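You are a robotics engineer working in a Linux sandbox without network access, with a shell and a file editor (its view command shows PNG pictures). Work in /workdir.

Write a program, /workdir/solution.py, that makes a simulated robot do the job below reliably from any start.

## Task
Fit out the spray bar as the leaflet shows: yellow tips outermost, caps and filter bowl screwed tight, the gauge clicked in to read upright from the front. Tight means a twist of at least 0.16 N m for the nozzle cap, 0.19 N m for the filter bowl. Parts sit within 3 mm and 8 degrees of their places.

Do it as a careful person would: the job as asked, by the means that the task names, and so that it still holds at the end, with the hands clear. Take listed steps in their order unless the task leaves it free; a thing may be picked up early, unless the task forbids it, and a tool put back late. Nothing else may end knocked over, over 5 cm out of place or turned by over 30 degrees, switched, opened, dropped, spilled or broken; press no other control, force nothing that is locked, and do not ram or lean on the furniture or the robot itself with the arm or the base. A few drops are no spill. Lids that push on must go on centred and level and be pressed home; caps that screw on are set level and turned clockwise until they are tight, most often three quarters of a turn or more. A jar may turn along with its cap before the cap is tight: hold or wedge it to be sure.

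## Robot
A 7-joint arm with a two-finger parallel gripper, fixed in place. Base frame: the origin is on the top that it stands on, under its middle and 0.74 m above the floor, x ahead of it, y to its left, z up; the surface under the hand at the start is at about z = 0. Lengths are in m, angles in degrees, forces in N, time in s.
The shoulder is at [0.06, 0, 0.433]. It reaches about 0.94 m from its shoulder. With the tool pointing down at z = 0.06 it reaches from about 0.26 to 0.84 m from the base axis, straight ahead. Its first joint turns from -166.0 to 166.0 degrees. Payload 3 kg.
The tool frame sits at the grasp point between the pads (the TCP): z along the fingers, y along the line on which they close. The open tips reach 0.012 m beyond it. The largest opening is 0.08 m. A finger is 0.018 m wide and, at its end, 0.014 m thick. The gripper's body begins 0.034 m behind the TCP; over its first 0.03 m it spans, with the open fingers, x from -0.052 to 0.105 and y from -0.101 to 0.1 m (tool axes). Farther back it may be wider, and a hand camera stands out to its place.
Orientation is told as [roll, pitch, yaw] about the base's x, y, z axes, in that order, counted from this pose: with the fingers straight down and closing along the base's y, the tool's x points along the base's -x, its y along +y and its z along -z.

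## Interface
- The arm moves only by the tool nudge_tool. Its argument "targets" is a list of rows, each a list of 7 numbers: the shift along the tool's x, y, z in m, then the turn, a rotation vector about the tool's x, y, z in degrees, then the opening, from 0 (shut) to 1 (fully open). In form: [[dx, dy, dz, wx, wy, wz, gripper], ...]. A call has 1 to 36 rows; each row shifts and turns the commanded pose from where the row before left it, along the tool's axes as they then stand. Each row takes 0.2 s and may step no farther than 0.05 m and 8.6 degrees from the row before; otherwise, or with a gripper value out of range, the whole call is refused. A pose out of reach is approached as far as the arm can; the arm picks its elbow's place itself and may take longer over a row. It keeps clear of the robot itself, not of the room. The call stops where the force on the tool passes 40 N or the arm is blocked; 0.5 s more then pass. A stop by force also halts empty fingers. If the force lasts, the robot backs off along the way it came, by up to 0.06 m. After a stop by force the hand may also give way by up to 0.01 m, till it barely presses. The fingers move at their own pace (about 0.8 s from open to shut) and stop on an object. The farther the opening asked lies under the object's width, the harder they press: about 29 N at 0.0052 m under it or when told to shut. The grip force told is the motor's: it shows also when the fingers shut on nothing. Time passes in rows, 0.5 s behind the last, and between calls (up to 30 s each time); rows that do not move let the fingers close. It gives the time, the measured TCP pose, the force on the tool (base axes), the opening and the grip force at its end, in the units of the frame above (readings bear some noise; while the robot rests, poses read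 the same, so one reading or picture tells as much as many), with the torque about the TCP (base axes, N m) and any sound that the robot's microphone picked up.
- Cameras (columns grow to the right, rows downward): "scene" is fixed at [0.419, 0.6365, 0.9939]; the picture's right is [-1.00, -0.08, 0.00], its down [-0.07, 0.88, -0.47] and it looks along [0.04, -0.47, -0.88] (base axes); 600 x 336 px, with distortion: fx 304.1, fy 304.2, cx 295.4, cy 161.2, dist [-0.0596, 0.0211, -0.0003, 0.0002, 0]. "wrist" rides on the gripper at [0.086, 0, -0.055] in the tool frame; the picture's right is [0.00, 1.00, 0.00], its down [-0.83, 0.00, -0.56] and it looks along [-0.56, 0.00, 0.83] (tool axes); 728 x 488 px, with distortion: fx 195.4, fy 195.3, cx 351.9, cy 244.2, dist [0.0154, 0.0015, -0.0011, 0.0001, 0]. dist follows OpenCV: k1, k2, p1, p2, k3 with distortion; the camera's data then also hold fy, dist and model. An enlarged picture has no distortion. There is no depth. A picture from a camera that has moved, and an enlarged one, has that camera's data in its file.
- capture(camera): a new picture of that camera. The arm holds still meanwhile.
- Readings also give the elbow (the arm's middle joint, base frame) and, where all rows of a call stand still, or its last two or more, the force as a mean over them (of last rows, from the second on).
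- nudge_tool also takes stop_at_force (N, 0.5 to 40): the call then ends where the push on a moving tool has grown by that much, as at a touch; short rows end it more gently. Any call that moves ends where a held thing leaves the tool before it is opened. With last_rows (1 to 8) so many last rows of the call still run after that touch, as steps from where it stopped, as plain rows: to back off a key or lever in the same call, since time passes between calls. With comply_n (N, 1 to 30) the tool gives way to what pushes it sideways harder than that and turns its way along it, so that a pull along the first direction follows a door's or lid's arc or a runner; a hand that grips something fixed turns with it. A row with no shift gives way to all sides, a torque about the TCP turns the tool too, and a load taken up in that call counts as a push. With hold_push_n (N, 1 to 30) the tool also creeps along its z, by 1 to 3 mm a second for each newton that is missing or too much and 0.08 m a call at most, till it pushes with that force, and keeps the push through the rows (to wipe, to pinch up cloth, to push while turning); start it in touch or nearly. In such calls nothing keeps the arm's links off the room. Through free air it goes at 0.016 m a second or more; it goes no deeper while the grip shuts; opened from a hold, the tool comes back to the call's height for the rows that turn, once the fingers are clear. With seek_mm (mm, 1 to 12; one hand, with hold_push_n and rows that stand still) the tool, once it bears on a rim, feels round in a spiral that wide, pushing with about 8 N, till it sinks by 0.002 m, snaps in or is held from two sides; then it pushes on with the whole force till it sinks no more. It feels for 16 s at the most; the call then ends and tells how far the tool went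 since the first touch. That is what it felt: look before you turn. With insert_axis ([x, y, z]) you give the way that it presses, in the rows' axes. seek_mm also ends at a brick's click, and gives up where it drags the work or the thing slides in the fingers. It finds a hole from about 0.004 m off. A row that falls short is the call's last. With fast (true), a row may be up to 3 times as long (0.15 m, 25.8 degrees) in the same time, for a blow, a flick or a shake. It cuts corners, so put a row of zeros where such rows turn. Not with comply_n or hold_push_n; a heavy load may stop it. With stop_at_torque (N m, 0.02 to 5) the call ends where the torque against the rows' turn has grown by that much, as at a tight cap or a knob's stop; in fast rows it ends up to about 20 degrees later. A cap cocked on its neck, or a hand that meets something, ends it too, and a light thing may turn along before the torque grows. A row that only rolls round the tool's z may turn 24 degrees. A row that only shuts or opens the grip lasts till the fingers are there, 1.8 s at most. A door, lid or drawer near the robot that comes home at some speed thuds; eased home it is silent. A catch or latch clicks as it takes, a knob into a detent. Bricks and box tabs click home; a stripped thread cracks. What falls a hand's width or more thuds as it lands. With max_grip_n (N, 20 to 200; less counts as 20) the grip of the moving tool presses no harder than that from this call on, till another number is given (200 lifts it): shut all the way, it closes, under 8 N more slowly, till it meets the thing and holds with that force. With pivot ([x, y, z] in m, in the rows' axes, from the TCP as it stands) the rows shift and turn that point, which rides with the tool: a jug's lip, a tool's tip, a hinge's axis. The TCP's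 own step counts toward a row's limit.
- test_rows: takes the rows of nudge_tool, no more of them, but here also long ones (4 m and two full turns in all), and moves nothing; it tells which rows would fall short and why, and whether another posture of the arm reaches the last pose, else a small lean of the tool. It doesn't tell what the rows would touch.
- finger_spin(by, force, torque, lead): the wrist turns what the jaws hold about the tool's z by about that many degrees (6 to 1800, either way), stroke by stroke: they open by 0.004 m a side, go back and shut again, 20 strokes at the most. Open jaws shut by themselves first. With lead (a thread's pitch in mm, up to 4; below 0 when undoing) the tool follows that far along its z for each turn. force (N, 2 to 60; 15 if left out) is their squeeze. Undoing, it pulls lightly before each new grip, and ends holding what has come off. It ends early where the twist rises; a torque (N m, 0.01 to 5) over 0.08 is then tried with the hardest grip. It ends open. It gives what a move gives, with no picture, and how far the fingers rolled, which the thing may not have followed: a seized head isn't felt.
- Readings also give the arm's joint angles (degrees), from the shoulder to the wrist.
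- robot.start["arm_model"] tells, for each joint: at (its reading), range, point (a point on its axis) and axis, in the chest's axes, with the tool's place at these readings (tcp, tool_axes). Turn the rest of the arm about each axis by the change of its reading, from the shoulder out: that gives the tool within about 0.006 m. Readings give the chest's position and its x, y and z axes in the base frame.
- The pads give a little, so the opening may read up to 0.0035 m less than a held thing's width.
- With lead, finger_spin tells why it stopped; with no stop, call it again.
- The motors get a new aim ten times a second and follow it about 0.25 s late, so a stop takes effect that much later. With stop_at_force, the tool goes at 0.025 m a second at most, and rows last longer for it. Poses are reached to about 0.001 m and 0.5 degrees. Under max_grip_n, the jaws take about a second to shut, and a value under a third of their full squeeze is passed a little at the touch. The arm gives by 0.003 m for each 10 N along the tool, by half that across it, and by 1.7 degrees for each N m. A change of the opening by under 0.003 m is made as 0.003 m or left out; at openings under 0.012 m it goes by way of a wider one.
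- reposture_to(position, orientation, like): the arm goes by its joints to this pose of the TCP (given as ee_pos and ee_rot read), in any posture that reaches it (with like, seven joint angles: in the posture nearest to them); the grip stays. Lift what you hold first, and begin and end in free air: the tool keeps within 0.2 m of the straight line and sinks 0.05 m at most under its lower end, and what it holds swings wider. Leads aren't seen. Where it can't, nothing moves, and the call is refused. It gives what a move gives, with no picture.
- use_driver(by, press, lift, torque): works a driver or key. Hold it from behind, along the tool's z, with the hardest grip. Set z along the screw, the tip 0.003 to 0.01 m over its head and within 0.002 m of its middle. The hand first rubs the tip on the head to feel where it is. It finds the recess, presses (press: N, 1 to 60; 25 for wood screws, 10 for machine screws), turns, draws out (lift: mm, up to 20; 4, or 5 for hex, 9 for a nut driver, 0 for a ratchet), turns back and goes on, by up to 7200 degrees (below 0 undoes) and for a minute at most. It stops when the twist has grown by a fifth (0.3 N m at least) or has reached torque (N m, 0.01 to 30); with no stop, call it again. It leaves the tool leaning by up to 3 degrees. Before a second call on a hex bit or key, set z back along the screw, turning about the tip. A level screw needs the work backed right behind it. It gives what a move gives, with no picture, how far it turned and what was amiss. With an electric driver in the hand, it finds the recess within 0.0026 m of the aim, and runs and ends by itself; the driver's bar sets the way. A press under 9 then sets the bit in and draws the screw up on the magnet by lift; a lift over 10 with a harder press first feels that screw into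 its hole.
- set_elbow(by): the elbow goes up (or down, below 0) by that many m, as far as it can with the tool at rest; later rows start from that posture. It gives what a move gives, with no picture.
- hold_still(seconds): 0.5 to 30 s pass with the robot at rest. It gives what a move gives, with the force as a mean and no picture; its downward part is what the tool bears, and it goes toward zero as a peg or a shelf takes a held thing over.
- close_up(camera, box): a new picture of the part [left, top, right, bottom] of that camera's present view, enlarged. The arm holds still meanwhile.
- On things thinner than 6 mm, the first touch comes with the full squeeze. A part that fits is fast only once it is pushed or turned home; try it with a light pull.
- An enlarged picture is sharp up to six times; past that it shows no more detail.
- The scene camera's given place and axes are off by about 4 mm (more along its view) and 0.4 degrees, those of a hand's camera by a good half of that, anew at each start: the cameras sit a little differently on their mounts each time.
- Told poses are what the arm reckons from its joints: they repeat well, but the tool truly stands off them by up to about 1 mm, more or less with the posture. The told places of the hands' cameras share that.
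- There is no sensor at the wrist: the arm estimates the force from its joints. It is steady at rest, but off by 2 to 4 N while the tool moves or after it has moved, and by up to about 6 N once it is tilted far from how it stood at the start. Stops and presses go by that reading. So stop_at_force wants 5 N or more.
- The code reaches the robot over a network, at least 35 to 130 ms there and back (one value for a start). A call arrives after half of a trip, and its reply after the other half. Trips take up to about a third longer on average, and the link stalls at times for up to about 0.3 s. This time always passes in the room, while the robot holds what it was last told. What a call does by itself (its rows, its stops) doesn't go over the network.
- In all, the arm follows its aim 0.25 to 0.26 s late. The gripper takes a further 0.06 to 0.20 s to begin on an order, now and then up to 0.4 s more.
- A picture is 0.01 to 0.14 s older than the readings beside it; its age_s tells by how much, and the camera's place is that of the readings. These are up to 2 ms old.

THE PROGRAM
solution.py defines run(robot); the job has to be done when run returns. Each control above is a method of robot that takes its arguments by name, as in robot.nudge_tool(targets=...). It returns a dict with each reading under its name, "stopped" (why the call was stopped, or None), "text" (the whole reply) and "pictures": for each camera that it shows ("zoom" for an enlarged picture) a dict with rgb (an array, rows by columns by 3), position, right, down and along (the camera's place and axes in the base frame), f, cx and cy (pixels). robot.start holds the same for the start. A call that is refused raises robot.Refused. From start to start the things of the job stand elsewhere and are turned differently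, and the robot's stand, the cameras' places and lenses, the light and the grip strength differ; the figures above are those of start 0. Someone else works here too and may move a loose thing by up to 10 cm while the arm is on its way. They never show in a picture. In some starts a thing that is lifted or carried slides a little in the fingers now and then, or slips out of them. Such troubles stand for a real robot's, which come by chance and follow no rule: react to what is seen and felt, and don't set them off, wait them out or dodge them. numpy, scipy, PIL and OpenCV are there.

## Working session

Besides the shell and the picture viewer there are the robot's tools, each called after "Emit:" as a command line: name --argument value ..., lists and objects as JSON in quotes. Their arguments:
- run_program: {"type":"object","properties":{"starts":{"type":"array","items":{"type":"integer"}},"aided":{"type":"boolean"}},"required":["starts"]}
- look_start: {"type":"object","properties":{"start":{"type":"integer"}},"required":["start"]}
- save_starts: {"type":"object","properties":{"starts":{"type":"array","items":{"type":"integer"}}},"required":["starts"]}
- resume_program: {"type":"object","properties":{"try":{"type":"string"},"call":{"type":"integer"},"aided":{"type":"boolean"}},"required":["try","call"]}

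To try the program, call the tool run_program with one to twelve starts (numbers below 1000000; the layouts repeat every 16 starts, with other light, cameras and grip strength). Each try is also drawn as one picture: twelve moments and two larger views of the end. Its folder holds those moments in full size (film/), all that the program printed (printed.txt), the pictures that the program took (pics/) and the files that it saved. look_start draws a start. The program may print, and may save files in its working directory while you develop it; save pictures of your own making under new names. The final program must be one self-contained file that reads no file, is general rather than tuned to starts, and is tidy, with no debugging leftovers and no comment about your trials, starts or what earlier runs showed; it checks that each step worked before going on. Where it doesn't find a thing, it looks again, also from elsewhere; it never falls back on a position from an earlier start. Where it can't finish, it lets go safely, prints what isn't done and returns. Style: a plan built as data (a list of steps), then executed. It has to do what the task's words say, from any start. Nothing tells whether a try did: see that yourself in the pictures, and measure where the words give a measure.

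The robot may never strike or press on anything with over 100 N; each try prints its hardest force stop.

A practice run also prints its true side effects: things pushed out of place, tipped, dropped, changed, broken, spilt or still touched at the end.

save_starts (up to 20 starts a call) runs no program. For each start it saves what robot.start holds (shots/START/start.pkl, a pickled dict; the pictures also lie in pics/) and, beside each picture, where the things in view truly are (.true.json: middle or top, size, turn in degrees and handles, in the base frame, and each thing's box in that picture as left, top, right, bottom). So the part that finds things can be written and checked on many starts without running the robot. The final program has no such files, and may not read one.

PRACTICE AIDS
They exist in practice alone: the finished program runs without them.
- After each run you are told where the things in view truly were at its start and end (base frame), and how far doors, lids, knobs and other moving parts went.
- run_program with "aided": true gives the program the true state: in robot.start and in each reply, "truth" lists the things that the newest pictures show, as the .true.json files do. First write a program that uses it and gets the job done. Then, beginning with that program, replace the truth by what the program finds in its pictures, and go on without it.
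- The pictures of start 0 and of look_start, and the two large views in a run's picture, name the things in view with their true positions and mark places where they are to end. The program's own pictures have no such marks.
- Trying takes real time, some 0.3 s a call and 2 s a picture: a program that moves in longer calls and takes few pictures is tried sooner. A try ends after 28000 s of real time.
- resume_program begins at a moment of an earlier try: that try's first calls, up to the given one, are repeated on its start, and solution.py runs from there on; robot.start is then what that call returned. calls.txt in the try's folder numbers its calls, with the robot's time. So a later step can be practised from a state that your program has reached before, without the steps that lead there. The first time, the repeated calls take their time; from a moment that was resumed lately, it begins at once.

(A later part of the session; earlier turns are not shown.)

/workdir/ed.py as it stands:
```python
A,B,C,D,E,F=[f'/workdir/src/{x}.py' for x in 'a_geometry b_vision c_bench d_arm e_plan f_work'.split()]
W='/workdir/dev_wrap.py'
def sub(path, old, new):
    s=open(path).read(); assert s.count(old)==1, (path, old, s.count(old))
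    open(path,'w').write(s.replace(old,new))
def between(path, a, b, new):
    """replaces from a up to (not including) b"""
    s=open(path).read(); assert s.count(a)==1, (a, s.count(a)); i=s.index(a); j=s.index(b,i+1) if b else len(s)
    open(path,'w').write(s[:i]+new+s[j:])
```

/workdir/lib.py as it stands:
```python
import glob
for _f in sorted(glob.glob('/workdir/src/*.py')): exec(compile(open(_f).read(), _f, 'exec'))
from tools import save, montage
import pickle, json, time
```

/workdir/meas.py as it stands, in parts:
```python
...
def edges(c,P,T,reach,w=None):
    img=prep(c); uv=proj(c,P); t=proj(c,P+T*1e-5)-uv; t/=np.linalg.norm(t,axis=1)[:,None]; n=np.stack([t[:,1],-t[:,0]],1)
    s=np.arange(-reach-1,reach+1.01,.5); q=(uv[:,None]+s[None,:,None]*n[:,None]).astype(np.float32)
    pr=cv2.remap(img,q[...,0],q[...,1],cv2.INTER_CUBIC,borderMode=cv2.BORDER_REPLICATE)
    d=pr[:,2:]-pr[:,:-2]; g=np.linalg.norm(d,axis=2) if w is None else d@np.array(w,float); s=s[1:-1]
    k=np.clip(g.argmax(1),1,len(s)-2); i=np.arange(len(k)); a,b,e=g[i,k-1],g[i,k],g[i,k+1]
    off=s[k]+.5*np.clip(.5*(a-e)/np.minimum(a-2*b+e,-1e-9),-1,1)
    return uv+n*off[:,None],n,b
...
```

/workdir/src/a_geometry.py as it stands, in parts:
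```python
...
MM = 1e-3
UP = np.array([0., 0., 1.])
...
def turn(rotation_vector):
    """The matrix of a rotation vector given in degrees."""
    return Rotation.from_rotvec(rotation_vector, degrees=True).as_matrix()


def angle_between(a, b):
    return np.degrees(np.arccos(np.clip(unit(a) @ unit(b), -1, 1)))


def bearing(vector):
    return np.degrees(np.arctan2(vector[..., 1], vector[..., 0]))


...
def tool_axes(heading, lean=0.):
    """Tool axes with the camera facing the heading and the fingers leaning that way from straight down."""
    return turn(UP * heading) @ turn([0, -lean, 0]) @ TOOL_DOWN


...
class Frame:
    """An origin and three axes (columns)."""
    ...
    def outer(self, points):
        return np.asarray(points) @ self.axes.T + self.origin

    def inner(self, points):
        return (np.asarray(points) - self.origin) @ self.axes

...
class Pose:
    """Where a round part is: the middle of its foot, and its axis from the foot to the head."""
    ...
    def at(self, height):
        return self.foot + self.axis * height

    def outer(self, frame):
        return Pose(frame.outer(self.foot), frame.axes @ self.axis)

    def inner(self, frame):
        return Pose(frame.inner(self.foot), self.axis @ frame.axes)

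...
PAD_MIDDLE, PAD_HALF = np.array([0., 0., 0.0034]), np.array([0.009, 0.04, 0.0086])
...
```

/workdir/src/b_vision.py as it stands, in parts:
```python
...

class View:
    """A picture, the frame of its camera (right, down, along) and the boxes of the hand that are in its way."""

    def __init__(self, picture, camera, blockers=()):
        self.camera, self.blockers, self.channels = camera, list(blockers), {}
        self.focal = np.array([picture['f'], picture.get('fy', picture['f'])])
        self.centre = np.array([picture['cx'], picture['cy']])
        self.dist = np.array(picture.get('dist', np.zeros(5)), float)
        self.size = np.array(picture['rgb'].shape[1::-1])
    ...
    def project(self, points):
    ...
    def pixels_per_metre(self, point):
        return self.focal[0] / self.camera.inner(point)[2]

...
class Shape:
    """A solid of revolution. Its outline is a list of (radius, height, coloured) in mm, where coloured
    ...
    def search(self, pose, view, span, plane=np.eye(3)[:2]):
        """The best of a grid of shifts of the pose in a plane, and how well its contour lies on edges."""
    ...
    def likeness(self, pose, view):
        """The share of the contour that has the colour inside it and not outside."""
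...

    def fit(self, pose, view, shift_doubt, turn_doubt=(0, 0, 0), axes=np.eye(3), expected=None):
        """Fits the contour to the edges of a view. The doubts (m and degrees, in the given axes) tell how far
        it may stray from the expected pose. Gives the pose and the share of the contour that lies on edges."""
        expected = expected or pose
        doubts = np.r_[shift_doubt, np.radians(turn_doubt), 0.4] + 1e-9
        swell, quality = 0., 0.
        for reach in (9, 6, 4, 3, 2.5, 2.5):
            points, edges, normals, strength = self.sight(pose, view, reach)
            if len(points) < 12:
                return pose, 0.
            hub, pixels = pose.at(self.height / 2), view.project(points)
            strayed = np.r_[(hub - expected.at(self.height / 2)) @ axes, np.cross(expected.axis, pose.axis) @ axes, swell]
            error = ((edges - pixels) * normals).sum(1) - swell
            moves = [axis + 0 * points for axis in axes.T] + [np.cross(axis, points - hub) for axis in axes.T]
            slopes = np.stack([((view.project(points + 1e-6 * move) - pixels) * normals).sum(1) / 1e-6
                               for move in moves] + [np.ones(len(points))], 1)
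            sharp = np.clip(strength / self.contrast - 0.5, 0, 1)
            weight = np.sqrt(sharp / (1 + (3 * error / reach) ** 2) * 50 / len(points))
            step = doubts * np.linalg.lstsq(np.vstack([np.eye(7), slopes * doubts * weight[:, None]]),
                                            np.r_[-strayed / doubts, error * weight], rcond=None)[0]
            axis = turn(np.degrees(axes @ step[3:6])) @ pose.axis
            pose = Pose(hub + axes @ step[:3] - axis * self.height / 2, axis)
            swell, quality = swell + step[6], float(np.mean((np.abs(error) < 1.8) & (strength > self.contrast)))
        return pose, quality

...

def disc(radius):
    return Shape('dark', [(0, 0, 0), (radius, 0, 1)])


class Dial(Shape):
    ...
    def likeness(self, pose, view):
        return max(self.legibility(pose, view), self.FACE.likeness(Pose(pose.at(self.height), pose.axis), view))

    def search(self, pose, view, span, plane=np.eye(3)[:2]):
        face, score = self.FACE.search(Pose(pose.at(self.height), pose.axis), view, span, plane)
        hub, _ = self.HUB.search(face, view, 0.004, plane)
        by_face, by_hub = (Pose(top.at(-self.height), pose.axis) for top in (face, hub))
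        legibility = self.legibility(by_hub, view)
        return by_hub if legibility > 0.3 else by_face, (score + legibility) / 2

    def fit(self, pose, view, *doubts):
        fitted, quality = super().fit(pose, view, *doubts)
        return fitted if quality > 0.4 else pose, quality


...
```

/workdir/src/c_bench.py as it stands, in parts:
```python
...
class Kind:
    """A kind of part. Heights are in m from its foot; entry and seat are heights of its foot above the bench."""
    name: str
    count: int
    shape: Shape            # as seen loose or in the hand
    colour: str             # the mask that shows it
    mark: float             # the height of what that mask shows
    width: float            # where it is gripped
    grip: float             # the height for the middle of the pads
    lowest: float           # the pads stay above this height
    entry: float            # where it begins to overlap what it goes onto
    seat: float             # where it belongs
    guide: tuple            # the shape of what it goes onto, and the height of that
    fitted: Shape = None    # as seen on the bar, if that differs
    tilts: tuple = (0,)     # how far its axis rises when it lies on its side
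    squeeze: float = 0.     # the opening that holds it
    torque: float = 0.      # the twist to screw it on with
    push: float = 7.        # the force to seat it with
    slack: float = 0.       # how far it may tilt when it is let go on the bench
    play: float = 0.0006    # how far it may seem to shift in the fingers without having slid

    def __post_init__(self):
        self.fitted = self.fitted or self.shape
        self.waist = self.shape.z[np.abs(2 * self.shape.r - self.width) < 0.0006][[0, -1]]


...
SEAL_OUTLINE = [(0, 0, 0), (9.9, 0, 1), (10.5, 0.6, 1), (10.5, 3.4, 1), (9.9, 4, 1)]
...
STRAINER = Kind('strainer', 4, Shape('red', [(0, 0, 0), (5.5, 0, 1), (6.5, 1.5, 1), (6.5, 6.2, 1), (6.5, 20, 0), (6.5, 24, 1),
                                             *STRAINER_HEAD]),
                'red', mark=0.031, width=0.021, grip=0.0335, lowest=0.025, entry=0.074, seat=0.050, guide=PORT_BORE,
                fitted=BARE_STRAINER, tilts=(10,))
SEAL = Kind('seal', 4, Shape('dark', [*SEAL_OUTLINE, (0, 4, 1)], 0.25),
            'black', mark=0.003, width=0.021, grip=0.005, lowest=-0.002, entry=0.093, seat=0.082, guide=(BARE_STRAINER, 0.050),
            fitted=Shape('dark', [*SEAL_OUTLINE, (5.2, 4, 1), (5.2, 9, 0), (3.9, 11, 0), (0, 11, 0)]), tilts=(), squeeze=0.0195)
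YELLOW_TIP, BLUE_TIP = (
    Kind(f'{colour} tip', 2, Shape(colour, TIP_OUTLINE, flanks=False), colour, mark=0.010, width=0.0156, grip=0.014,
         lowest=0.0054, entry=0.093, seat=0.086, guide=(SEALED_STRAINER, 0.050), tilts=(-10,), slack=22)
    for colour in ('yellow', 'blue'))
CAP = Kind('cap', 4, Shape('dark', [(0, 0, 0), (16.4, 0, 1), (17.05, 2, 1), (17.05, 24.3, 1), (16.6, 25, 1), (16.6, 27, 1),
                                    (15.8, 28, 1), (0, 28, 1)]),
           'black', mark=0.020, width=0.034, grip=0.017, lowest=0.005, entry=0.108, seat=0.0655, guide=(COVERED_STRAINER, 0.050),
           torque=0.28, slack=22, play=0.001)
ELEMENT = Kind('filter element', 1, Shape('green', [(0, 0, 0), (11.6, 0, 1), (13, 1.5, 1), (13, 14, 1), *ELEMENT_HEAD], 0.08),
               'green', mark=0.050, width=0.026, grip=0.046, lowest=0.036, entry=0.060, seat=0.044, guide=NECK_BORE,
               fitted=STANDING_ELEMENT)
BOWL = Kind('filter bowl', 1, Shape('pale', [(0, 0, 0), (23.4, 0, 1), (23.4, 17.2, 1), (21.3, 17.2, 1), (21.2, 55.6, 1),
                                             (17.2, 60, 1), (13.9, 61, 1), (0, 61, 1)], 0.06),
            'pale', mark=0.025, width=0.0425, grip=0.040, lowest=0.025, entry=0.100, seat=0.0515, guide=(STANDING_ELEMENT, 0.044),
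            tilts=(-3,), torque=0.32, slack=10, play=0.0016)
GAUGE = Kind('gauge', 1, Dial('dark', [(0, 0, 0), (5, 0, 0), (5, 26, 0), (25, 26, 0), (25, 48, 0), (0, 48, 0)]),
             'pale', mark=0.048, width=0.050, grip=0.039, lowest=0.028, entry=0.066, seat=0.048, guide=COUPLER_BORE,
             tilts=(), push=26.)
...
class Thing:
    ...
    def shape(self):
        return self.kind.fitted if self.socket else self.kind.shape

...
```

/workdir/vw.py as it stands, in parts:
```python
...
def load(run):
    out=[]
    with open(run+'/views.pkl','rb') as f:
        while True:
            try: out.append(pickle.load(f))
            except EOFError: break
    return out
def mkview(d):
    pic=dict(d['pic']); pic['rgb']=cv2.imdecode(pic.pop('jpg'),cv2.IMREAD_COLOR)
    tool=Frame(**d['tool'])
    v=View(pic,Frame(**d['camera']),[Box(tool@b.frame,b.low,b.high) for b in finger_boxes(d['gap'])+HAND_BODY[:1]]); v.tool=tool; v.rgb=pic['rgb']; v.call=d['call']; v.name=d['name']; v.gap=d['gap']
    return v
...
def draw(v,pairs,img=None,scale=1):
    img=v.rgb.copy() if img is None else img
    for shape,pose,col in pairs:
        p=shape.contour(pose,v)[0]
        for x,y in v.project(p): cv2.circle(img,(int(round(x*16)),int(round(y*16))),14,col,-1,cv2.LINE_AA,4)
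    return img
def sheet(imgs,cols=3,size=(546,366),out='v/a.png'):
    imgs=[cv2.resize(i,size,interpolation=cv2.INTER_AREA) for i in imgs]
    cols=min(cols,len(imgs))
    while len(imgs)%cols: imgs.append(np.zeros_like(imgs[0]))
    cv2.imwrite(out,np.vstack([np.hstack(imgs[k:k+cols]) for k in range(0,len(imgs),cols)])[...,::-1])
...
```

View /workdir/v/a.png

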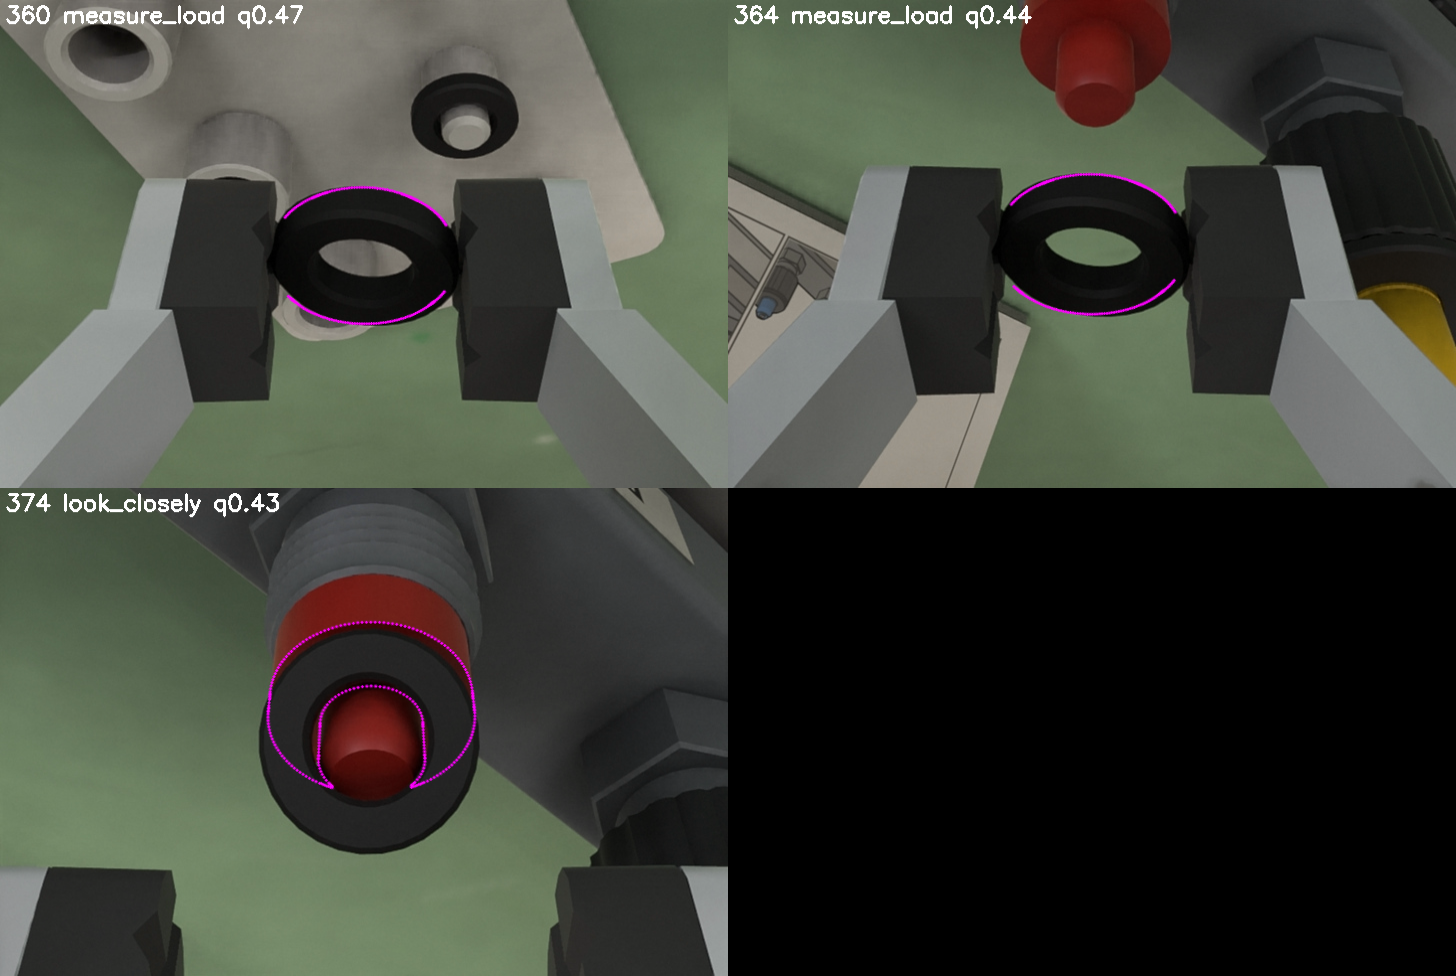

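```bash
cd /workdir && cat > t28.py <<'EOF'
"""true in-hand motion: truth centre in the tool frame at every measure_load vs at the last look before closing"""
from vw import *
import re
R=lambda x,n=1: np.round(np.asarray(x,float),n).tolist()
def truth(d,c):
    L=d['truth']; L=L.get('things',[]) if isinstance(L,dict) else L
    L=[t for t in L if 'centre' in t]
    if not L: return None
    t=min(L,key=lambda t:np.linalg.norm(t['centre']-c)); return t if np.linalg.norm(t['centre']-c)<.03 else None
for run in sys.argv[1:]:
    D=load(run); last=None
    for k,d in enumerate(D):
        if 'pic' not in d: continue
        tool=Frame(**d['tool'])
        if d['name']=='look_closely':
            t=truth(d,d['point']); last=(t,tool) if t and np.linalg.norm(d['point']-tool.origin)<.03 else None; ref=None
            if last: ref=tool.inner(t['centre'])
        if d['name']=='measure_load':
            t=truth(d,d['point']); fits=[f for f in D if f.get('fit')==d['call']]
            if not t: continue
            c=tool.inner(t['centre']); exp=tool.inner(d['point']); h=Shape(*fits[0]['shape']).height
            if ref is None: ref=c; 
            got=[tool.inner(Pose(**f['pose']).at(h/2))-exp for f in fits]
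            moved=(c-ref)*(1,0,1)
            if len(fits)>1 or np.linalg.norm(moved)>.0026 or 2<t['tilt']<80: print(run[5:],d['call'],t['name'].split()[-1],'moved',R(moved[::2]*1e3),'tilt',t['tilt'],'fits',[(R(g[::2]*1e3),round(f['q'],2),R(angle_between(f['pose']['axis'],f['start']['axis']))) for g,f in zip(got,fits)])
EOF
python t28.py runs/030_start* runs/028_start* runs/023_start0
```

```text
030_start2 163 seal moved [-0.9, -0.1] tilt 3 fits [([-1.2, 0.1], 0.87, 0.8)]
030_start2 167 seal moved [-0.7, -0.5] tilt 3 fits [([-0.7, -0.1], 0.92, 0.9)]
030_start2 294 strainer moved [-0.0, 0.7] tilt 0 fits [([-0.3, 0.5], 0.88, 0.3), ([-0.1, 0.3], 0.89, 0.3)]
030_start3 143 seal moved [-0.9, -1.2] tilt 0 fits [([-0.5, -0.7], 1.0, 0.2), ([-0.5, -0.7], 1.0, 9.6)]
030_start3 176 tip moved [0.6, 0.9] tilt 0 fits [([0.0, 0.0], 0.87, 0.7), ([1.3, -1.0], 0.83, 7.3)]
030_start3 309 strainer moved [-1.1, 1.0] tilt 0 fits [([0.6, -0.7], 1.0, 0.5), ([0.1, -0.5], 1.0, 29.2)]
030_start3 341 seal moved [-0.1, -0.5] tilt 1 fits [([-0.9, -0.7], 1.0, 0.5), ([-1.1, -0.6], 1.0, 5.0)]
030_start3 373 seal moved [-0.4, -0.7] tilt 2 fits [([-0.3, -0.9], 1.0, 0.8), ([-0.5, -0.8], 1.0, 5.1)]
030_start3 405 seal moved [-0.6, -1.4] tilt 2 fits [([-0.4, -0.7], 1.0, 1.0), ([-0.4, -0.7], 1.0, 5.2)]
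030_start3 437 tip moved [-0.2, -0.0] tilt 0 fits [([0.3, 0.1], 0.8, 0.8), ([1.4, -0.8], 0.96, 8.3)]
030_start3 441 tip moved [0.9, 0.3] tilt 3 fits [([0.2, 0.1], 0.96, 0.1)]
030_start3 638 element moved [-0.0, -0.4] tilt 0 fits [([0.1, -0.5], 0.91, 0.0), ([0.1, -0.5], 0.9, 0.0)]
030_start3 737 bowl moved [0.7, -0.7] tilt 92 fits [([0.6, 0.2], 0.64, 0.3), ([0.1, 1.5], 0.64, 2.6)]
030_start4 148 seal moved [0.4, -0.7] tilt 3 fits [([-0.5, -1.1], 1.0, 0.7), ([-0.3, -1.4], 1.0, 5.1)]
030_start4 152 seal moved [0.8, -0.2] tilt 3 fits [([0.1, 0.1], 0.96, 0.7)]
030_start4 263 strainer moved [0.8, 2.5] tilt 0 fits [([0.7, 1.0], 0.87, 0.7), ([0.2, 1.5], 0.91, 0.3)]
030_start4 292 strainer moved [-1.2, 0.1] tilt 0 fits [([-1.1, -0.8], 0.47, 0.3), ([1.2, -3.4], 0.91, 0.1)]
030_start5 130 strainer moved [1.0, 1.1] tilt 0 fits [([0.8, 0.3], 0.89, 0.4), ([1.2, 0.1], 0.89, 0.3)]
030_start5 161 seal moved [-0.7, -0.8] tilt 2 fits [([-0.8, -0.7], 0.96, 0.7), ([-0.6, -0.9], 0.95, 4.7)]
030_start5 328 strainer moved [-0.2, 0.9] tilt 0 fits [([0.2, 0.3], 0.85, 0.5), ([0.0, 0.5], 0.92, 0.4)]
030_start5 360 seal moved [-0.5, -2.0] tilt 6 fits [([-0.6, -0.8], 0.34, 0.2), ([-2.8, 0.4], 0.47, 3.9)]
030_start5 364 seal moved [-1.1, -1.9] tilt 5 fits [([0.2, -0.2], 0.44, 0.4)]
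030_start5 425 seal moved [0.4, -1.2] tilt 4 fits [([-0.2, -0.6], 0.76, 0.6), ([0.2, -1.0], 0.97, 1.2)]
030_start5 429 seal moved [0.1, -1.3] tilt 4 fits [([-0.8, -0.6], 0.82, 0.6)]
030_start5 554 tip moved [1.2, 0.2] tilt 0 fits [([0.5, 1.3], 0.82, 0.5), ([-4.8, 3.4], 0.8, 1.2)]
030_start5 659 cap moved [-1.0, 3.1] tilt 1 fits [([0.1, 0.1], 0.17, 0.3), ([-0.5, 3.2], 0.86, 2.7)]
030_start5 693 cap moved [-0.5, 0.0] tilt 0 fits [([-0.7, -0.2], 0.47, 0.3), ([-5.8, 6.6], 0.47, 0.3)]
030_start6 341 seal moved [-0.6, -1.2] tilt 4 fits [([-0.9, -0.7], 0.66, 0.6), ([-1.2, -0.6], 0.9, 4.9)]
030_start6 345 seal moved [-0.1, -1.5] tilt 4 fits [([-0.3, -0.5], 0.7, 0.7)]
030_start6 671 cap moved [1.6, 0.2] tilt 11 fits [([-0.4, 0.0], 0.67, 0.1)]
030_start6 767 bowl moved [-0.4, -0.1] tilt 93 fits [([0.2, -0.5], 0.46, 0.3), ([-3.8, -7.2], 0.25, 15.9)]
030_start7 292 strainer moved [0.4, 0.2] tilt 0 fits [([-0.6, 0.2], 0.89, 0.2), ([-0.3, -0.0], 0.89, 0.0)]
030_start7 324 strainer moved [0.3, 0.9] tilt 0 fits [([-0.1, 0.3], 0.81, 0.1), ([0.0, 0.3], 0.79, 0.4)]
030_start7 388 seal moved [-0.6, -0.4] tilt 0 fits [([-0.6, 0.4], 0.92, 0.2), ([-0.6, 0.4], 0.92, 0.3)]
030_start7 485 tip moved [-0.6, -0.2] tilt 0 fits [([-0.2, 0.4], 0.77, 0.2), ([1.8, -1.0], 0.88, 7.5)]
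030_start7 489 tip moved [-0.2, 0.4] tilt 3 fits [([-0.5, -0.2], 0.87, 0.1)]
030_start7 501 tip moved [0.0, 0.0] tilt 3 fits [([-0.8, -0.6], 0.94, 0.2)]
030_start7 528 tip moved [0.0, 0.0] tilt 3 fits [([-0.5, -1.4], 0.86, 0.0)]
030_start7 555 tip moved [0.3, 0.2] tilt 0 fits [([-0.5, 0.4], 0.8, 0.2), ([1.1, -0.7], 0.95, 8.0)]
030_start7 559 tip moved [-0.6, 0.1] tilt 3 fits [([-0.6, -0.6], 0.79, 0.1)]
030_start7 767 cap moved [1.1, 0.2] tilt 0 fits [([0.3, 0.8], 0.93, 0.9), ([0.8, 0.5], 0.92, 1.3)]
028_start1 165 seal moved [-0.6, -2.0] tilt 5 fits [([-0.3, -0.6], 0.39, 0.1), ([-1.1, -0.5], 0.69, 4.9)]
028_start1 169 seal moved [-0.5, -1.6] tilt 5 fits [([0.1, 0.4], 0.62, 0.5)]
028_start1 273 strainer moved [-0.4, 2.4] tilt 0 fits [([-0.1, 0.5], 0.84, 0.9), ([-0.9, 1.3], 0.92, 0.3)]
028_start1 399 seal moved [-0.9, -2.0] tilt 4 fits [([-1.2, -1.6], 0.42, 0.0), ([-1.9, -1.5], 0.85, 5.2)]
028_start1 403 seal moved [-0.5, -1.7] tilt 4 fits [([-0.6, -0.5], 0.65, 0.7)]
028_start1 431 seal moved [-0.7, -0.9] tilt 3 fits [([-0.7, -1.3], 0.79, 0.7), ([-0.2, -1.8], 0.99, 5.4)]
028_start1 435 seal moved [-0.5, -1.3] tilt 3 fits [([0.0, 0.4], 0.9, 0.9)]
028_start1 735 cap moved [0.7, 0.2] tilt 0 fits [([0.6, 0.5], 0.89, 0.8), ([1.2, 0.1], 0.93, 1.6)]
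028_start2 165 seal moved [-0.1, -1.3] tilt 5 fits [([-1.2, -0.4], 0.6, 0.4)]
028_start2 169 seal moved [0.3, -1.9] tilt 5 fits [([-1.3, -0.2], 0.6, 0.4)]
028_start2 298 strainer moved [0.5, 0.5] tilt 0 fits [([-0.4, 0.5], 0.89, 0.3), ([-0.1, 0.3], 0.89, 0.3)]
028_start2 364 seal moved [-0.3, -1.6] tilt 3 fits [([-0.9, 0.1], 0.75, 0.7)]
028_start2 368 seal moved [-0.7, -0.8] tilt 3 fits [([-1.0, -0.6], 0.8, 0.8)]
023_start0 140 seal moved [-1.0, -1.1] tilt 4 fits [([-0.7, -0.7], 0.7, 0.7), ([-0.6, -0.9], 0.99, 4.8)]
023_start0 144 seal moved [0.0, -2.0] tilt 4 fits [([-0.2, 0.5], 0.73, 0.7)]
023_start0 176 tip moved [2.8, 0.1] tilt 0 fits [([0.1, -0.2], 0.77, 0.1)]
023_start0 306 strainer moved [-0.6, 1.1] tilt 1 fits [([0.5, 0.6], 0.72, 0.4), ([1.0, 0.3], 0.9, 2.3)]
023_start0 334 seal moved [-1.1, -1.0] tilt 3 fits [([-0.0, -0.7], 1.0, 0.9), ([0.1, -0.9], 1.0, 4.7)]
023_start0 365 seal moved [0.2, -0.9] tilt 4 fits [([-0.7, -1.0], 0.76, 0.6), ([-1.3, -0.7], 0.85, 1.4)]
023_start0 369 seal moved [0.4, -1.0] tilt 4 fits [([-0.5, -0.0], 0.86, 0.5)]
023_start0 605 cap moved [2.5, 0.7] tilt 1 fits [([-0.6, 0.3], 0.91, 0.9)]
023_start0 736 bowl moved [3.3, -2.0] tilt 8 fits [([-0.3, -0.3], 0.98, 0.1)]
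```

```bash
cd /workdir && cp -r src src_bak3 && python - <<'EOF'
from ed import *
# fit: hinge height and a wider doubt on the outline's size
sub(B,'''    def fit(self, pose, view, shift_doubt, turn_doubt=(0, 0, 0), axes=np.eye(3), expected=None):
        """Fits the contour to the edges of a view. The doubts (m and degrees, in the given axes) tell how far
        it may stray from the expected pose. Gives the pose and the share of the contour that lies on edges."""
        expected = expected or pose
        doubts = np.r_[shift_doubt, np.radians(turn_doubt), 0.4] + 1e-9''','''    def fit(self, pose, view, shift_doubt, turn_doubt=(0, 0, 0), axes=np.eye(3), expected=None, hinge=None):
        """Fits the contour to the edges of a view. The doubts (m and degrees, in the given axes) tell how far
        it may stray from the expected pose, turning about the height of the hinge. Gives the pose and
        the share of the contour that lies on edges."""
        expected, hinge = expected or pose, hinge or self.height / 2
        doubts = np.r_[shift_doubt, np.radians(turn_doubt), 0.3 + SWELL * MM * view.pixels_per_metre(pose.foot)] + 1e-9''')
sub(B,"hub, pixels = pose.at(self.height / 2), view.project(points)","hub, pixels = pose.at(hinge), view.project(points)")
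sub(B,"np.r_[(hub - expected.at(self.height / 2)) @ axes,","np.r_[(hub - expected.at(hinge)) @ axes,")
sub(B,"axis * self.height / 2, axis)","axis * hinge, axis)")
sub(B,"class View:","SWELL = 0.12\n\n\nclass View:")
sub(B,'''

def disc(radius):''','''
    def follow(self, expected, view, play):
        """The pose of a part in the fingers, which may have slid down between them or turned about the pads."""
        pads, axes = view.tool.outer(PAD_MIDDLE), tool_axes(bearing(view.tool.axes[:, 1]) - 90)
        hinge = (pads - expected.foot) @ expected.axis
        pose, quality = self.fit(expected, view, (0.0002, 0.0004, 0.0002), (0.3, 0.5, 0.3), axes)
        if self.likeness(pose, view) > 0.6 and np.linalg.norm((pose.foot - expected.foot) @ axes[:, ::2]) < play:
            return expected
        turned = [Pose(pads + rotation @ (expected.foot - pads), rotation @ expected.axis)
                  for rotation in turn(np.arange(-40, 41, 5)[:, None] * axes[:, 1])]
        found = [self.search(pose, view, 0.01, axes.T[::2] * [[0.25], [1]]) for pose in turned]
        fits = [self.fit(start, view, (0.0006, 0.0004, 0.003), (0.4, 6, 0.4), axes, expected, hinge)
                for start, _ in (found[len(found) // 2], max(found, key=lambda entry: entry[1]))]
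        return max(fits, key=lambda entry: entry[1])[0] if max(quality for _, quality in fits) > quality - 0.05 else pose


def disc(radius):''')
sub(C,"    fitted: Shape = None    # as seen on the bar, if that differs\n","    held: Shape = None      # as seen in the hand, if that differs\n    fitted: Shape = None    # as seen on the bar, if that differs\n")
sub(C,"# as seen loose or in the hand","# as seen loose")
sub(C,"self.fitted = self.fitted or self.shape","self.held, self.fitted = self.held or self.shape, self.fitted or self.shape")
sub(C,'''            fitted=Shape('dark', [*SEAL_OUTLINE,''','''            held=Shape('dark', [(5.7, 0, 0), *SEAL_OUTLINE[1:], (5.7, 4, 1), (5.7, 0, 1)], 0.25),
            fitted=Shape('dark', [*SEAL_OUTLINE,''')
EOF
cat > t29.py <<'EOF'
"""replays measure_load with Shape.follow on saved views"""
from vw import *
import lib
from t28 import truth,R
K={'strainer':STRAINER,'seal':SEAL,'cap':CAP,'element':ELEMENT,'bowl':BOWL,'gauge':GAUGE}
def cases(runs):
  for run in runs:
    D=load(run); ref=None; first=False
    for d in D:
        if 'pic' not in d: continue
        tool=Frame(**d['tool'])
        if d['name']=='look_closely':
            t=truth(d,d['point']); first=bool(t and np.linalg.norm(d['point']-tool.origin)<.03)
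            if first: ref=tool.inner(t['centre'])
        if d['name']=='measure_load' and first:
            first=False; t=truth(d,d['point']); fits=[f for f in D if f.get('fit')==d['call']]
            if not t or not fits: continue
            n=t['name'].split(); kind=K.get(n[-1]) or (YELLOW_TIP if 'yellow' in n else BLUE_TIP)
            yield run,d,kind,Pose(**fits[0]['start']),(tool.inner(t['centre'])-ref),t['tilt']
if __name__=='__main__':
  E={}
  for run,d,kind,exp,moved,tilt in cases(sys.argv[1:]):
    v=mkview(d); p=kind.held.follow(exp,v,kind.play); h=kind.shape.height/2
    got=(p.at(h)-exp.at(h))@v.tool.axes; err=(got-moved)[::2]*1e3; tl=angle_between(p.axis,UP)
    E.setdefault(kind.name,[]).append((*err,tl-tilt,kind.held.likeness(p,v)))
    if p is not exp: print(run[5:],d['call'],kind.name,'moved',R(moved[::2]*1e3),'tilt',tilt,'got',R(got[::2]*1e3),R(tl),'like',R(E[kind.name][-1][3],2))
  for k,e in E.items(): e=np.array(e); print(k,len(e),'rms',R(np.sqrt((e[:,:3]**2).mean(0))),'max',R(np.abs(e[:,:3]).max(0)),'like min',R(e[:,3].min(),2))
EOF
sed -i 's/^for run in sys.argv\[1:\]:/for run in sys.argv[1:]*(__name__=="__main__"):/' t28.py
python t29.py runs/030_start[2-7] runs/028_start[12] runs/023_start0
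```

```text
030_start2 294 strainer moved [-0.0, 0.7] tilt 0 got [0.5, 0.5] 0.3 like 0.89
030_start3 143 seal moved [-0.9, -1.2] tilt 0 got [0.4, -1.7] 1.7 like 1.0
030_start3 176 yellow tip moved [0.6, 0.9] tilt 0 got [1.0, -1.7] 2.2 like 1.0
030_start3 309 strainer moved [-1.1, 1.0] tilt 0 got [-0.5, -1.2] 1.9 like 1.0
030_start3 341 seal moved [-0.1, -0.5] tilt 1 got [0.3, -1.4] 1.7 like 0.98
030_start3 373 seal moved [-0.4, -0.7] tilt 2 got [0.2, -1.5] 1.7 like 1.0
030_start3 405 seal moved [-0.6, -1.4] tilt 2 got [-0.1, -1.3] 1.6 like 0.99
030_start3 437 blue tip moved [-0.2, -0.0] tilt 0 got [0.7, -1.3] 2.8 like 1.0
030_start3 638 filter element moved [-0.0, -0.4] tilt 0 got [-0.3, -0.5] 0.6 like 0.93
030_start3 737 filter bowl moved [0.7, -0.7] tilt 92 got [-0.3, 1.2] 88.2 like 0.55
030_start4 148 seal moved [0.4, -0.7] tilt 3 got [-0.1, -1.5] 2.7 like 0.98
030_start4 292 strainer moved [-1.2, 0.1] tilt 0 got [1.2, -3.7] 0.0 like 0.9
030_start5 130 strainer moved [1.0, 1.1] tilt 0 got [0.9, 0.9] 0.5 like 0.89
030_start5 161 seal moved [-0.7, -0.8] tilt 2 got [0.5, -1.2] 1.6 like 0.98
030_start5 328 strainer moved [-0.2, 0.9] tilt 0 got [0.2, 1.0] 0.4 like 0.92
030_start5 360 seal moved [-0.5, -2.0] tilt 6 got [-0.1, -1.5] 1.0 like 0.97
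030_start5 393 seal moved [-0.6, 0.1] tilt 2 got [0.3, -1.0] 2.1 like 0.96
030_start5 554 blue tip moved [1.2, 0.2] tilt 0 got [1.6, 0.7] 1.9 like 1.0
030_start5 693 cap moved [-0.5, 0.0] tilt 0 got [0.2, 0.2] 4.2 like 0.56
030_start6 341 seal moved [-0.6, -1.2] tilt 4 got [-0.3, -1.2] 2.2 like 1.0
030_start6 767 filter bowl moved [-0.4, -0.1] tilt 93 got [0.0, 0.2] 92.4 like 0.42
030_start7 292 strainer moved [0.4, 0.2] tilt 0 got [0.6, 0.5] 0.2 like 0.88
030_start7 324 strainer moved [0.3, 0.9] tilt 0 got [0.2, 1.2] 0.2 like 0.95
030_start7 388 seal moved [-0.6, -0.4] tilt 0 got [0.5, 0.6] 2.8 like 0.95
030_start7 485 blue tip moved [-0.6, -0.2] tilt 0 got [1.7, -0.3] 1.3 like 1.0
030_start7 555 blue tip moved [0.3, 0.2] tilt 0 got [1.7, -0.2] 1.8 like 1.0
030_start7 767 cap moved [1.1, 0.2] tilt 0 got [0.8, 0.9] 1.2 like 0.97
028_start1 165 seal moved [-0.6, -2.0] tilt 5 got [-0.3, -1.7] 1.5 like 0.95
028_start1 399 seal moved [-0.9, -2.0] tilt 4 got [-0.3, -1.9] 1.8 like 1.0
028_start1 431 seal moved [-0.7, -0.9] tilt 3 got [-0.1, -1.2] 2.4 like 1.0
028_start2 298 strainer moved [0.5, 0.5] tilt 0 got [0.5, 0.3] 0.3 like 0.89
023_start0 140 seal moved [-1.0, -1.1] tilt 4 got [-0.2, -1.0] 2.4 like 1.0
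023_start0 334 seal moved [-1.1, -1.0] tilt 3 got [0.2, -1.4] 2.4 like 1.0
023_start0 365 seal moved [0.2, -0.9] tilt 4 got [-0.3, -0.8] 2.6 like 0.96
strainer 35 rms [0.6, 1.0, 0.4] max [2.4, 3.8, 1.9] like min 0.82
seal 33 rms [0.7, 0.7, 2.0] max [1.3, 1.6, 5.0] like min 0.69
yellow tip 15 rms [0.7, 0.9, 0.6] max [1.7, 2.6, 2.2] like min 0.96
cap 31 rms [0.4, 0.6, 32.3] max [0.8, 1.3, 179.9] like min 0.4
blue tip 19 rms [0.9, 0.6, 1.0] max [2.4, 1.2, 2.8] like min 0.82
filter element 6 rms [0.5, 0.3, 0.3] max [0.7, 0.5, 0.6] like min 0.75
filter bowl 14 rms [0.8, 0.9, 1.5] max [1.8, 1.9, 3.8] like min 0.42
gauge 5 rms [0.5, 0.3, 0.1] max [0.6, 0.6, 0.3] like min 0.62
```

```bash
cd /workdir && cat > t30.py <<'EOF'
from t29 import *
imgs=[]
for run,d,kind,exp,moved,tilt in cases(['runs/030_start3','runs/030_start7','runs/030_start5','runs/030_start6','runs/028_start1','runs/030_start2']):
    if tilt>150: print(run,d['call'],kind.name,tilt,R(moved*1e3))
    if (run[-1],d['call']) in [('3',176),('3',437),('7',485),('5',693)]:
        v=mkview(d); p=kind.held.follow(exp,v,kind.play)
        img=draw(v,[(kind.held,exp,(0,255,255)),(kind.held,p,(255,0,255))]); imgs.append(img[60:430,90:640])
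sheet(imgs,2,(825,555))
EOF
python t30.py
```

```text
(no output)
```

View /workdir/v/a.png

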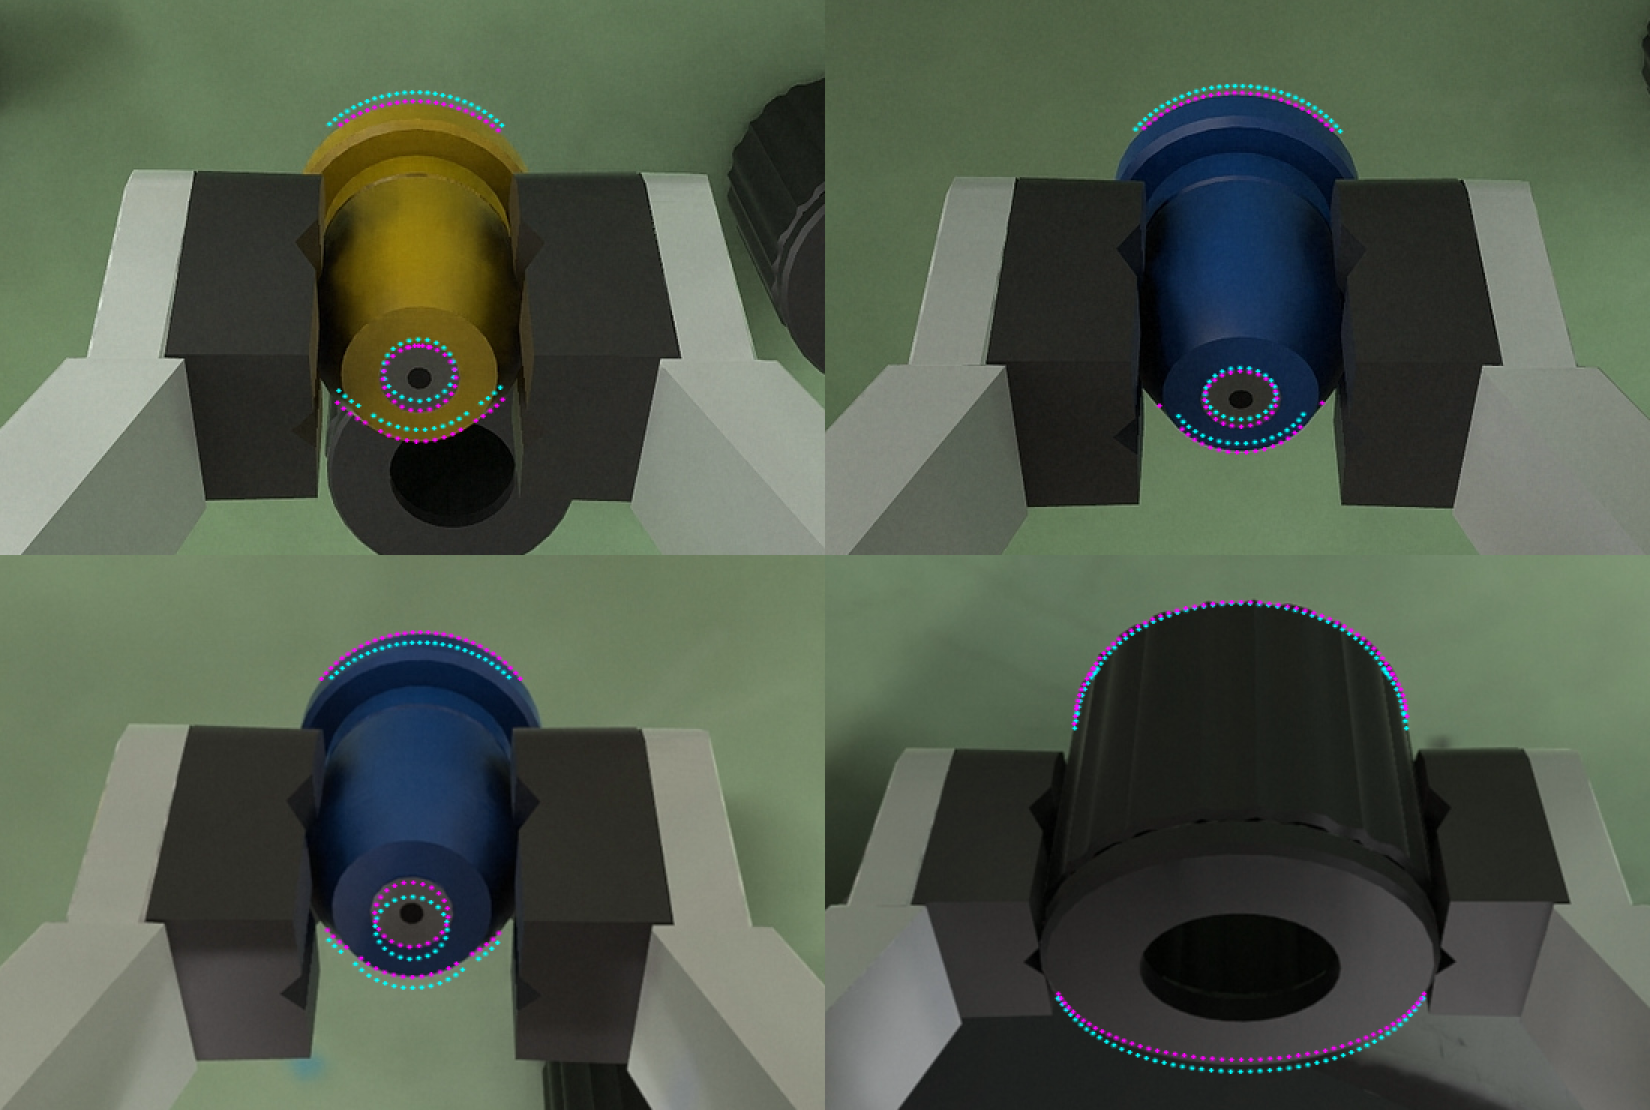

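```bash
cd /workdir && python - <<'EOF'
from ed import *
between(B,'''        turned = [Pose(pads + rotation''','''

def disc(radius):''','''        plane, doubts = axes.T[::2] * [[0.25], [1]], (0.0006, 0.0004, 0.003)
        starts = [self.search(Pose(pads + rotation @ (expected.foot - pads), rotation @ expected.axis), view, 0.01, plane)
                  for rotation in turn(np.arange(-40, 41, 5)[:, None] * axes[:, 1])]
        slid = self.fit(starts[len(starts) // 2][0], view, doubts, (0.3, 0.3, 0.3), axes, expected, hinge)
        turned = self.fit(max(starts, key=lambda start: start[1])[0], view, doubts, (0.3, 6, 0.3), axes, expected, hinge)
        return (pose, slid[0], turned[0])[np.argmax([quality - 0.05, slid[1], turned[1] - 0.15])]
''')
EOF
python t29.py runs/030_start[2-7] runs/028_start[12] runs/023_start0 | grep -v -E ' seal moved'; for s in 0.0 0.25; do sed -i "s/^SWELL = .*/SWELL = $s/" src/b_vision.py; echo SWELL $s;  python t29.py runs/030_start[2-7] runs/028_start[12] runs/023_start0 | grep rms; done; sed -i "s/^SWELL = .*/SWELL = 0.12/" src/b_vision.py
```

```text
030_start2 294 strainer moved [-0.0, 0.7] tilt 0 got [0.6, 0.4] 0.2 like 0.89
030_start3 176 yellow tip moved [0.6, 0.9] tilt 0 got [-0.3, -0.7] 0.3 like 1.0
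030_start3 309 strainer moved [-1.1, 1.0] tilt 0 got [-0.4, -1.1] 0.1 like 1.0
030_start3 437 blue tip moved [-0.2, -0.0] tilt 0 got [-0.5, -0.4] 0.3 like 1.0
030_start3 638 filter element moved [-0.0, -0.4] tilt 0 got [-0.3, -0.5] 0.6 like 0.93
030_start3 737 filter bowl moved [0.7, -0.7] tilt 92 got [-0.8, 0.3] 91.2 like 0.6
030_start4 292 strainer moved [-1.2, 0.1] tilt 0 got [1.2, -3.7] 0.0 like 0.9
030_start5 130 strainer moved [1.0, 1.1] tilt 0 got [1.1, 0.8] 0.2 like 0.89
030_start5 328 strainer moved [-0.2, 0.9] tilt 0 got [0.1, 1.0] 0.3 like 0.92
030_start5 554 blue tip moved [1.2, 0.2] tilt 0 got [0.8, 1.3] 0.2 like 1.0
030_start5 693 cap moved [-0.5, 0.0] tilt 0 got [0.3, -0.2] 0.1 like 0.56
030_start6 767 filter bowl moved [-0.4, -0.1] tilt 93 got [0.0, 0.2] 92.4 like 0.42
030_start7 292 strainer moved [0.4, 0.2] tilt 0 got [0.7, 0.4] 0.2 like 0.88
030_start7 324 strainer moved [0.3, 0.9] tilt 0 got [0.3, 1.1] 0.2 like 0.95
030_start7 485 blue tip moved [-0.6, -0.2] tilt 0 got [1.1, 0.2] 0.3 like 1.0
030_start7 555 blue tip moved [0.3, 0.2] tilt 0 got [0.9, 0.4] 0.3 like 1.0
030_start7 767 cap moved [1.1, 0.2] tilt 0 got [0.7, 1.0] 0.2 like 0.98
028_start2 298 strainer moved [0.5, 0.5] tilt 0 got [0.6, 0.2] 0.2 like 0.88
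strainer 35 rms [0.6, 1.0, 0.2] max [2.4, 3.8, 0.3] like min 0.82
seal 33 rms [1.2, 1.0, 2.5] max [2.8, 2.0, 5.6] like min 0.69
yellow tip 15 rms [0.7, 0.7, 0.2] max [1.7, 1.6, 0.3] like min 0.96
cap 31 rms [0.4, 0.6, 32.3] max [0.8, 1.3, 179.9] like min 0.4
blue tip 19 rms [0.7, 0.6, 0.3] max [1.8, 1.2, 0.9] like min 0.82
filter element 6 rms [0.5, 0.3, 0.3] max [0.7, 0.5, 0.6] like min 0.75
filter bowl 14 rms [0.8, 0.8, 1.1] max [1.8, 1.5, 3.6] like min 0.42
gauge 5 rms [0.5, 0.3, 0.1] max [0.6, 0.6, 0.3] like min 0.62
SWELL 0.0
strainer 35 rms [0.6, 0.9, 0.2] max [2.4, 3.8, 0.3] like min 0.82
seal 33 rms [0.6, 0.8, 2.6] max [1.3, 1.8, 5.7] like min 0.69
yellow tip 15 rms [0.7, 0.7, 0.2] max [1.7, 1.5, 0.7] like min 0.96
cap 31 rms [0.4, 0.6, 32.3] max [1.2, 1.3, 179.9] like min 0.4
blue tip 19 rms [0.7, 0.6, 0.3] max [1.8, 1.4, 0.9] like min 0.82
filter element 6 rms [0.5, 0.3, 0.3] max [0.7, 0.5, 0.5] like min 0.75
filter bowl 14 rms [0.9, 0.8, 1.1] max [1.9, 1.5, 3.6] like min 0.44
gauge 5 rms [0.5, 0.3, 0.1] max [0.6, 0.6, 0.3] like min 0.62
SWELL 0.25
strainer 35 rms [0.7, 1.0, 0.2] max [2.4, 3.8, 0.3] like min 0.82
seal 33 rms [1.3, 1.0, 2.5] max [2.9, 2.0, 5.6] like min 0.69
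yellow tip 15 rms [0.7, 0.7, 0.2] max [1.7, 1.7, 0.3] like min 0.96
cap 31 rms [0.4, 0.6, 32.3] max [0.8, 1.3, 179.9] like min 0.4
blue tip 19 rms [0.8, 0.6, 0.3] max [1.8, 1.2, 0.9] like min 0.82
filter element 6 rms [0.5, 0.3, 0.3] max [0.7, 0.5, 0.6] like min 0.75
filter bowl 14 rms [0.8, 0.8, 1.1] max [1.8, 1.5, 3.6] like min 0.42
gauge 5 rms [0.5, 0.3, 0.1] max [0.6, 0.6, 0.3] like min 0.62
```

```bash
cd /workdir && python t29.py runs/030_start[2-7] runs/028_start[12] runs/023_start0 | grep -E ' seal moved'; grep -E '^start|  ' v/layouts.txt | awk '/^start/{s=$2} /r=/{if($NF!=0)print s,$0}' | cut -c1-130; grep -h "tilt 1[0-9][0-9]" runs/0[23]*/log.txt | cut -c1-200 | head
```

```text
030_start3 143 seal moved [-0.9, -1.2] tilt 0 got [1.5, -2.5] 0.7 like 1.0
030_start3 341 seal moved [-0.1, -0.5] tilt 1 got [1.3, -2.1] 0.9 like 0.96
030_start3 373 seal moved [-0.4, -0.7] tilt 2 got [1.1, -2.1] 0.7 like 1.0
030_start3 405 seal moved [-0.6, -1.4] tilt 2 got [0.5, -1.7] 0.8 like 0.98
030_start4 148 seal moved [0.4, -0.7] tilt 3 got [1.2, -2.5] 0.6 like 0.98
030_start5 161 seal moved [-0.7, -0.8] tilt 2 got [1.4, -1.8] 0.7 like 0.98
030_start5 360 seal moved [-0.5, -2.0] tilt 6 got [-0.2, -1.6] 0.4 like 0.89
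030_start5 393 seal moved [-0.6, 0.1] tilt 2 got [1.6, -1.9] 0.6 like 0.96
030_start6 341 seal moved [-0.6, -1.2] tilt 4 got [0.5, -1.8] 0.5 like 1.0
030_start7 388 seal moved [-0.6, -0.4] tilt 0 got [2.2, -0.7] 0.5 like 0.96
028_start1 165 seal moved [-0.6, -2.0] tilt 5 got [0.2, -2.1] 0.4 like 0.95
028_start1 399 seal moved [-0.9, -2.0] tilt 4 got [0.4, -2.5] 0.4 like 0.98
028_start1 431 seal moved [-0.7, -0.9] tilt 3 got [0.7, -1.9] 0.6 like 1.0
023_start0 140 seal moved [-1.0, -1.1] tilt 4 got [0.8, -1.8] 0.6 like 1.0
023_start0 334 seal moved [-1.1, -1.0] tilt 3 got [1.4, -2.3] 0.9 like 1.0
023_start0 365 seal moved [0.2, -0.9] tilt 4 got [0.7, -1.7] 0.2 like 0.96
2     filter bowl        [0.193, 0.517, 0.023] r=0.55 bench [0. 0.] [0.047, 0.047, 0.061] -121.0 93 
4     filter bowl        [0.204, 0.14, 0.023] r=0.25 bench [ 0.257 -0.08 ] [0.047, 0.047, 0.061] 0.0 93 
4     nozzle strainer    [0.332, 0.234, 0.026] r=0.41 bench [0.163 0.048] [0.021, 0.021, 0.043] -70.0 1 
10     filter bowl        [0.467, -0.186, 0.023] r=0.50 bench [ 0.302 -0.098] [0.047, 0.047, 0.061] -2.0 93 
  # measure_load like 0.68 d[-0.2, -0.2, -0.1] P[11.3, 0.0, -5.6]ax[-0.765, 0.0, 0.644] lean 130.1 tilt 180.0 TRUE cap d[0.6, 0.2, 0.4] tilt 0 yaw -157.0
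```

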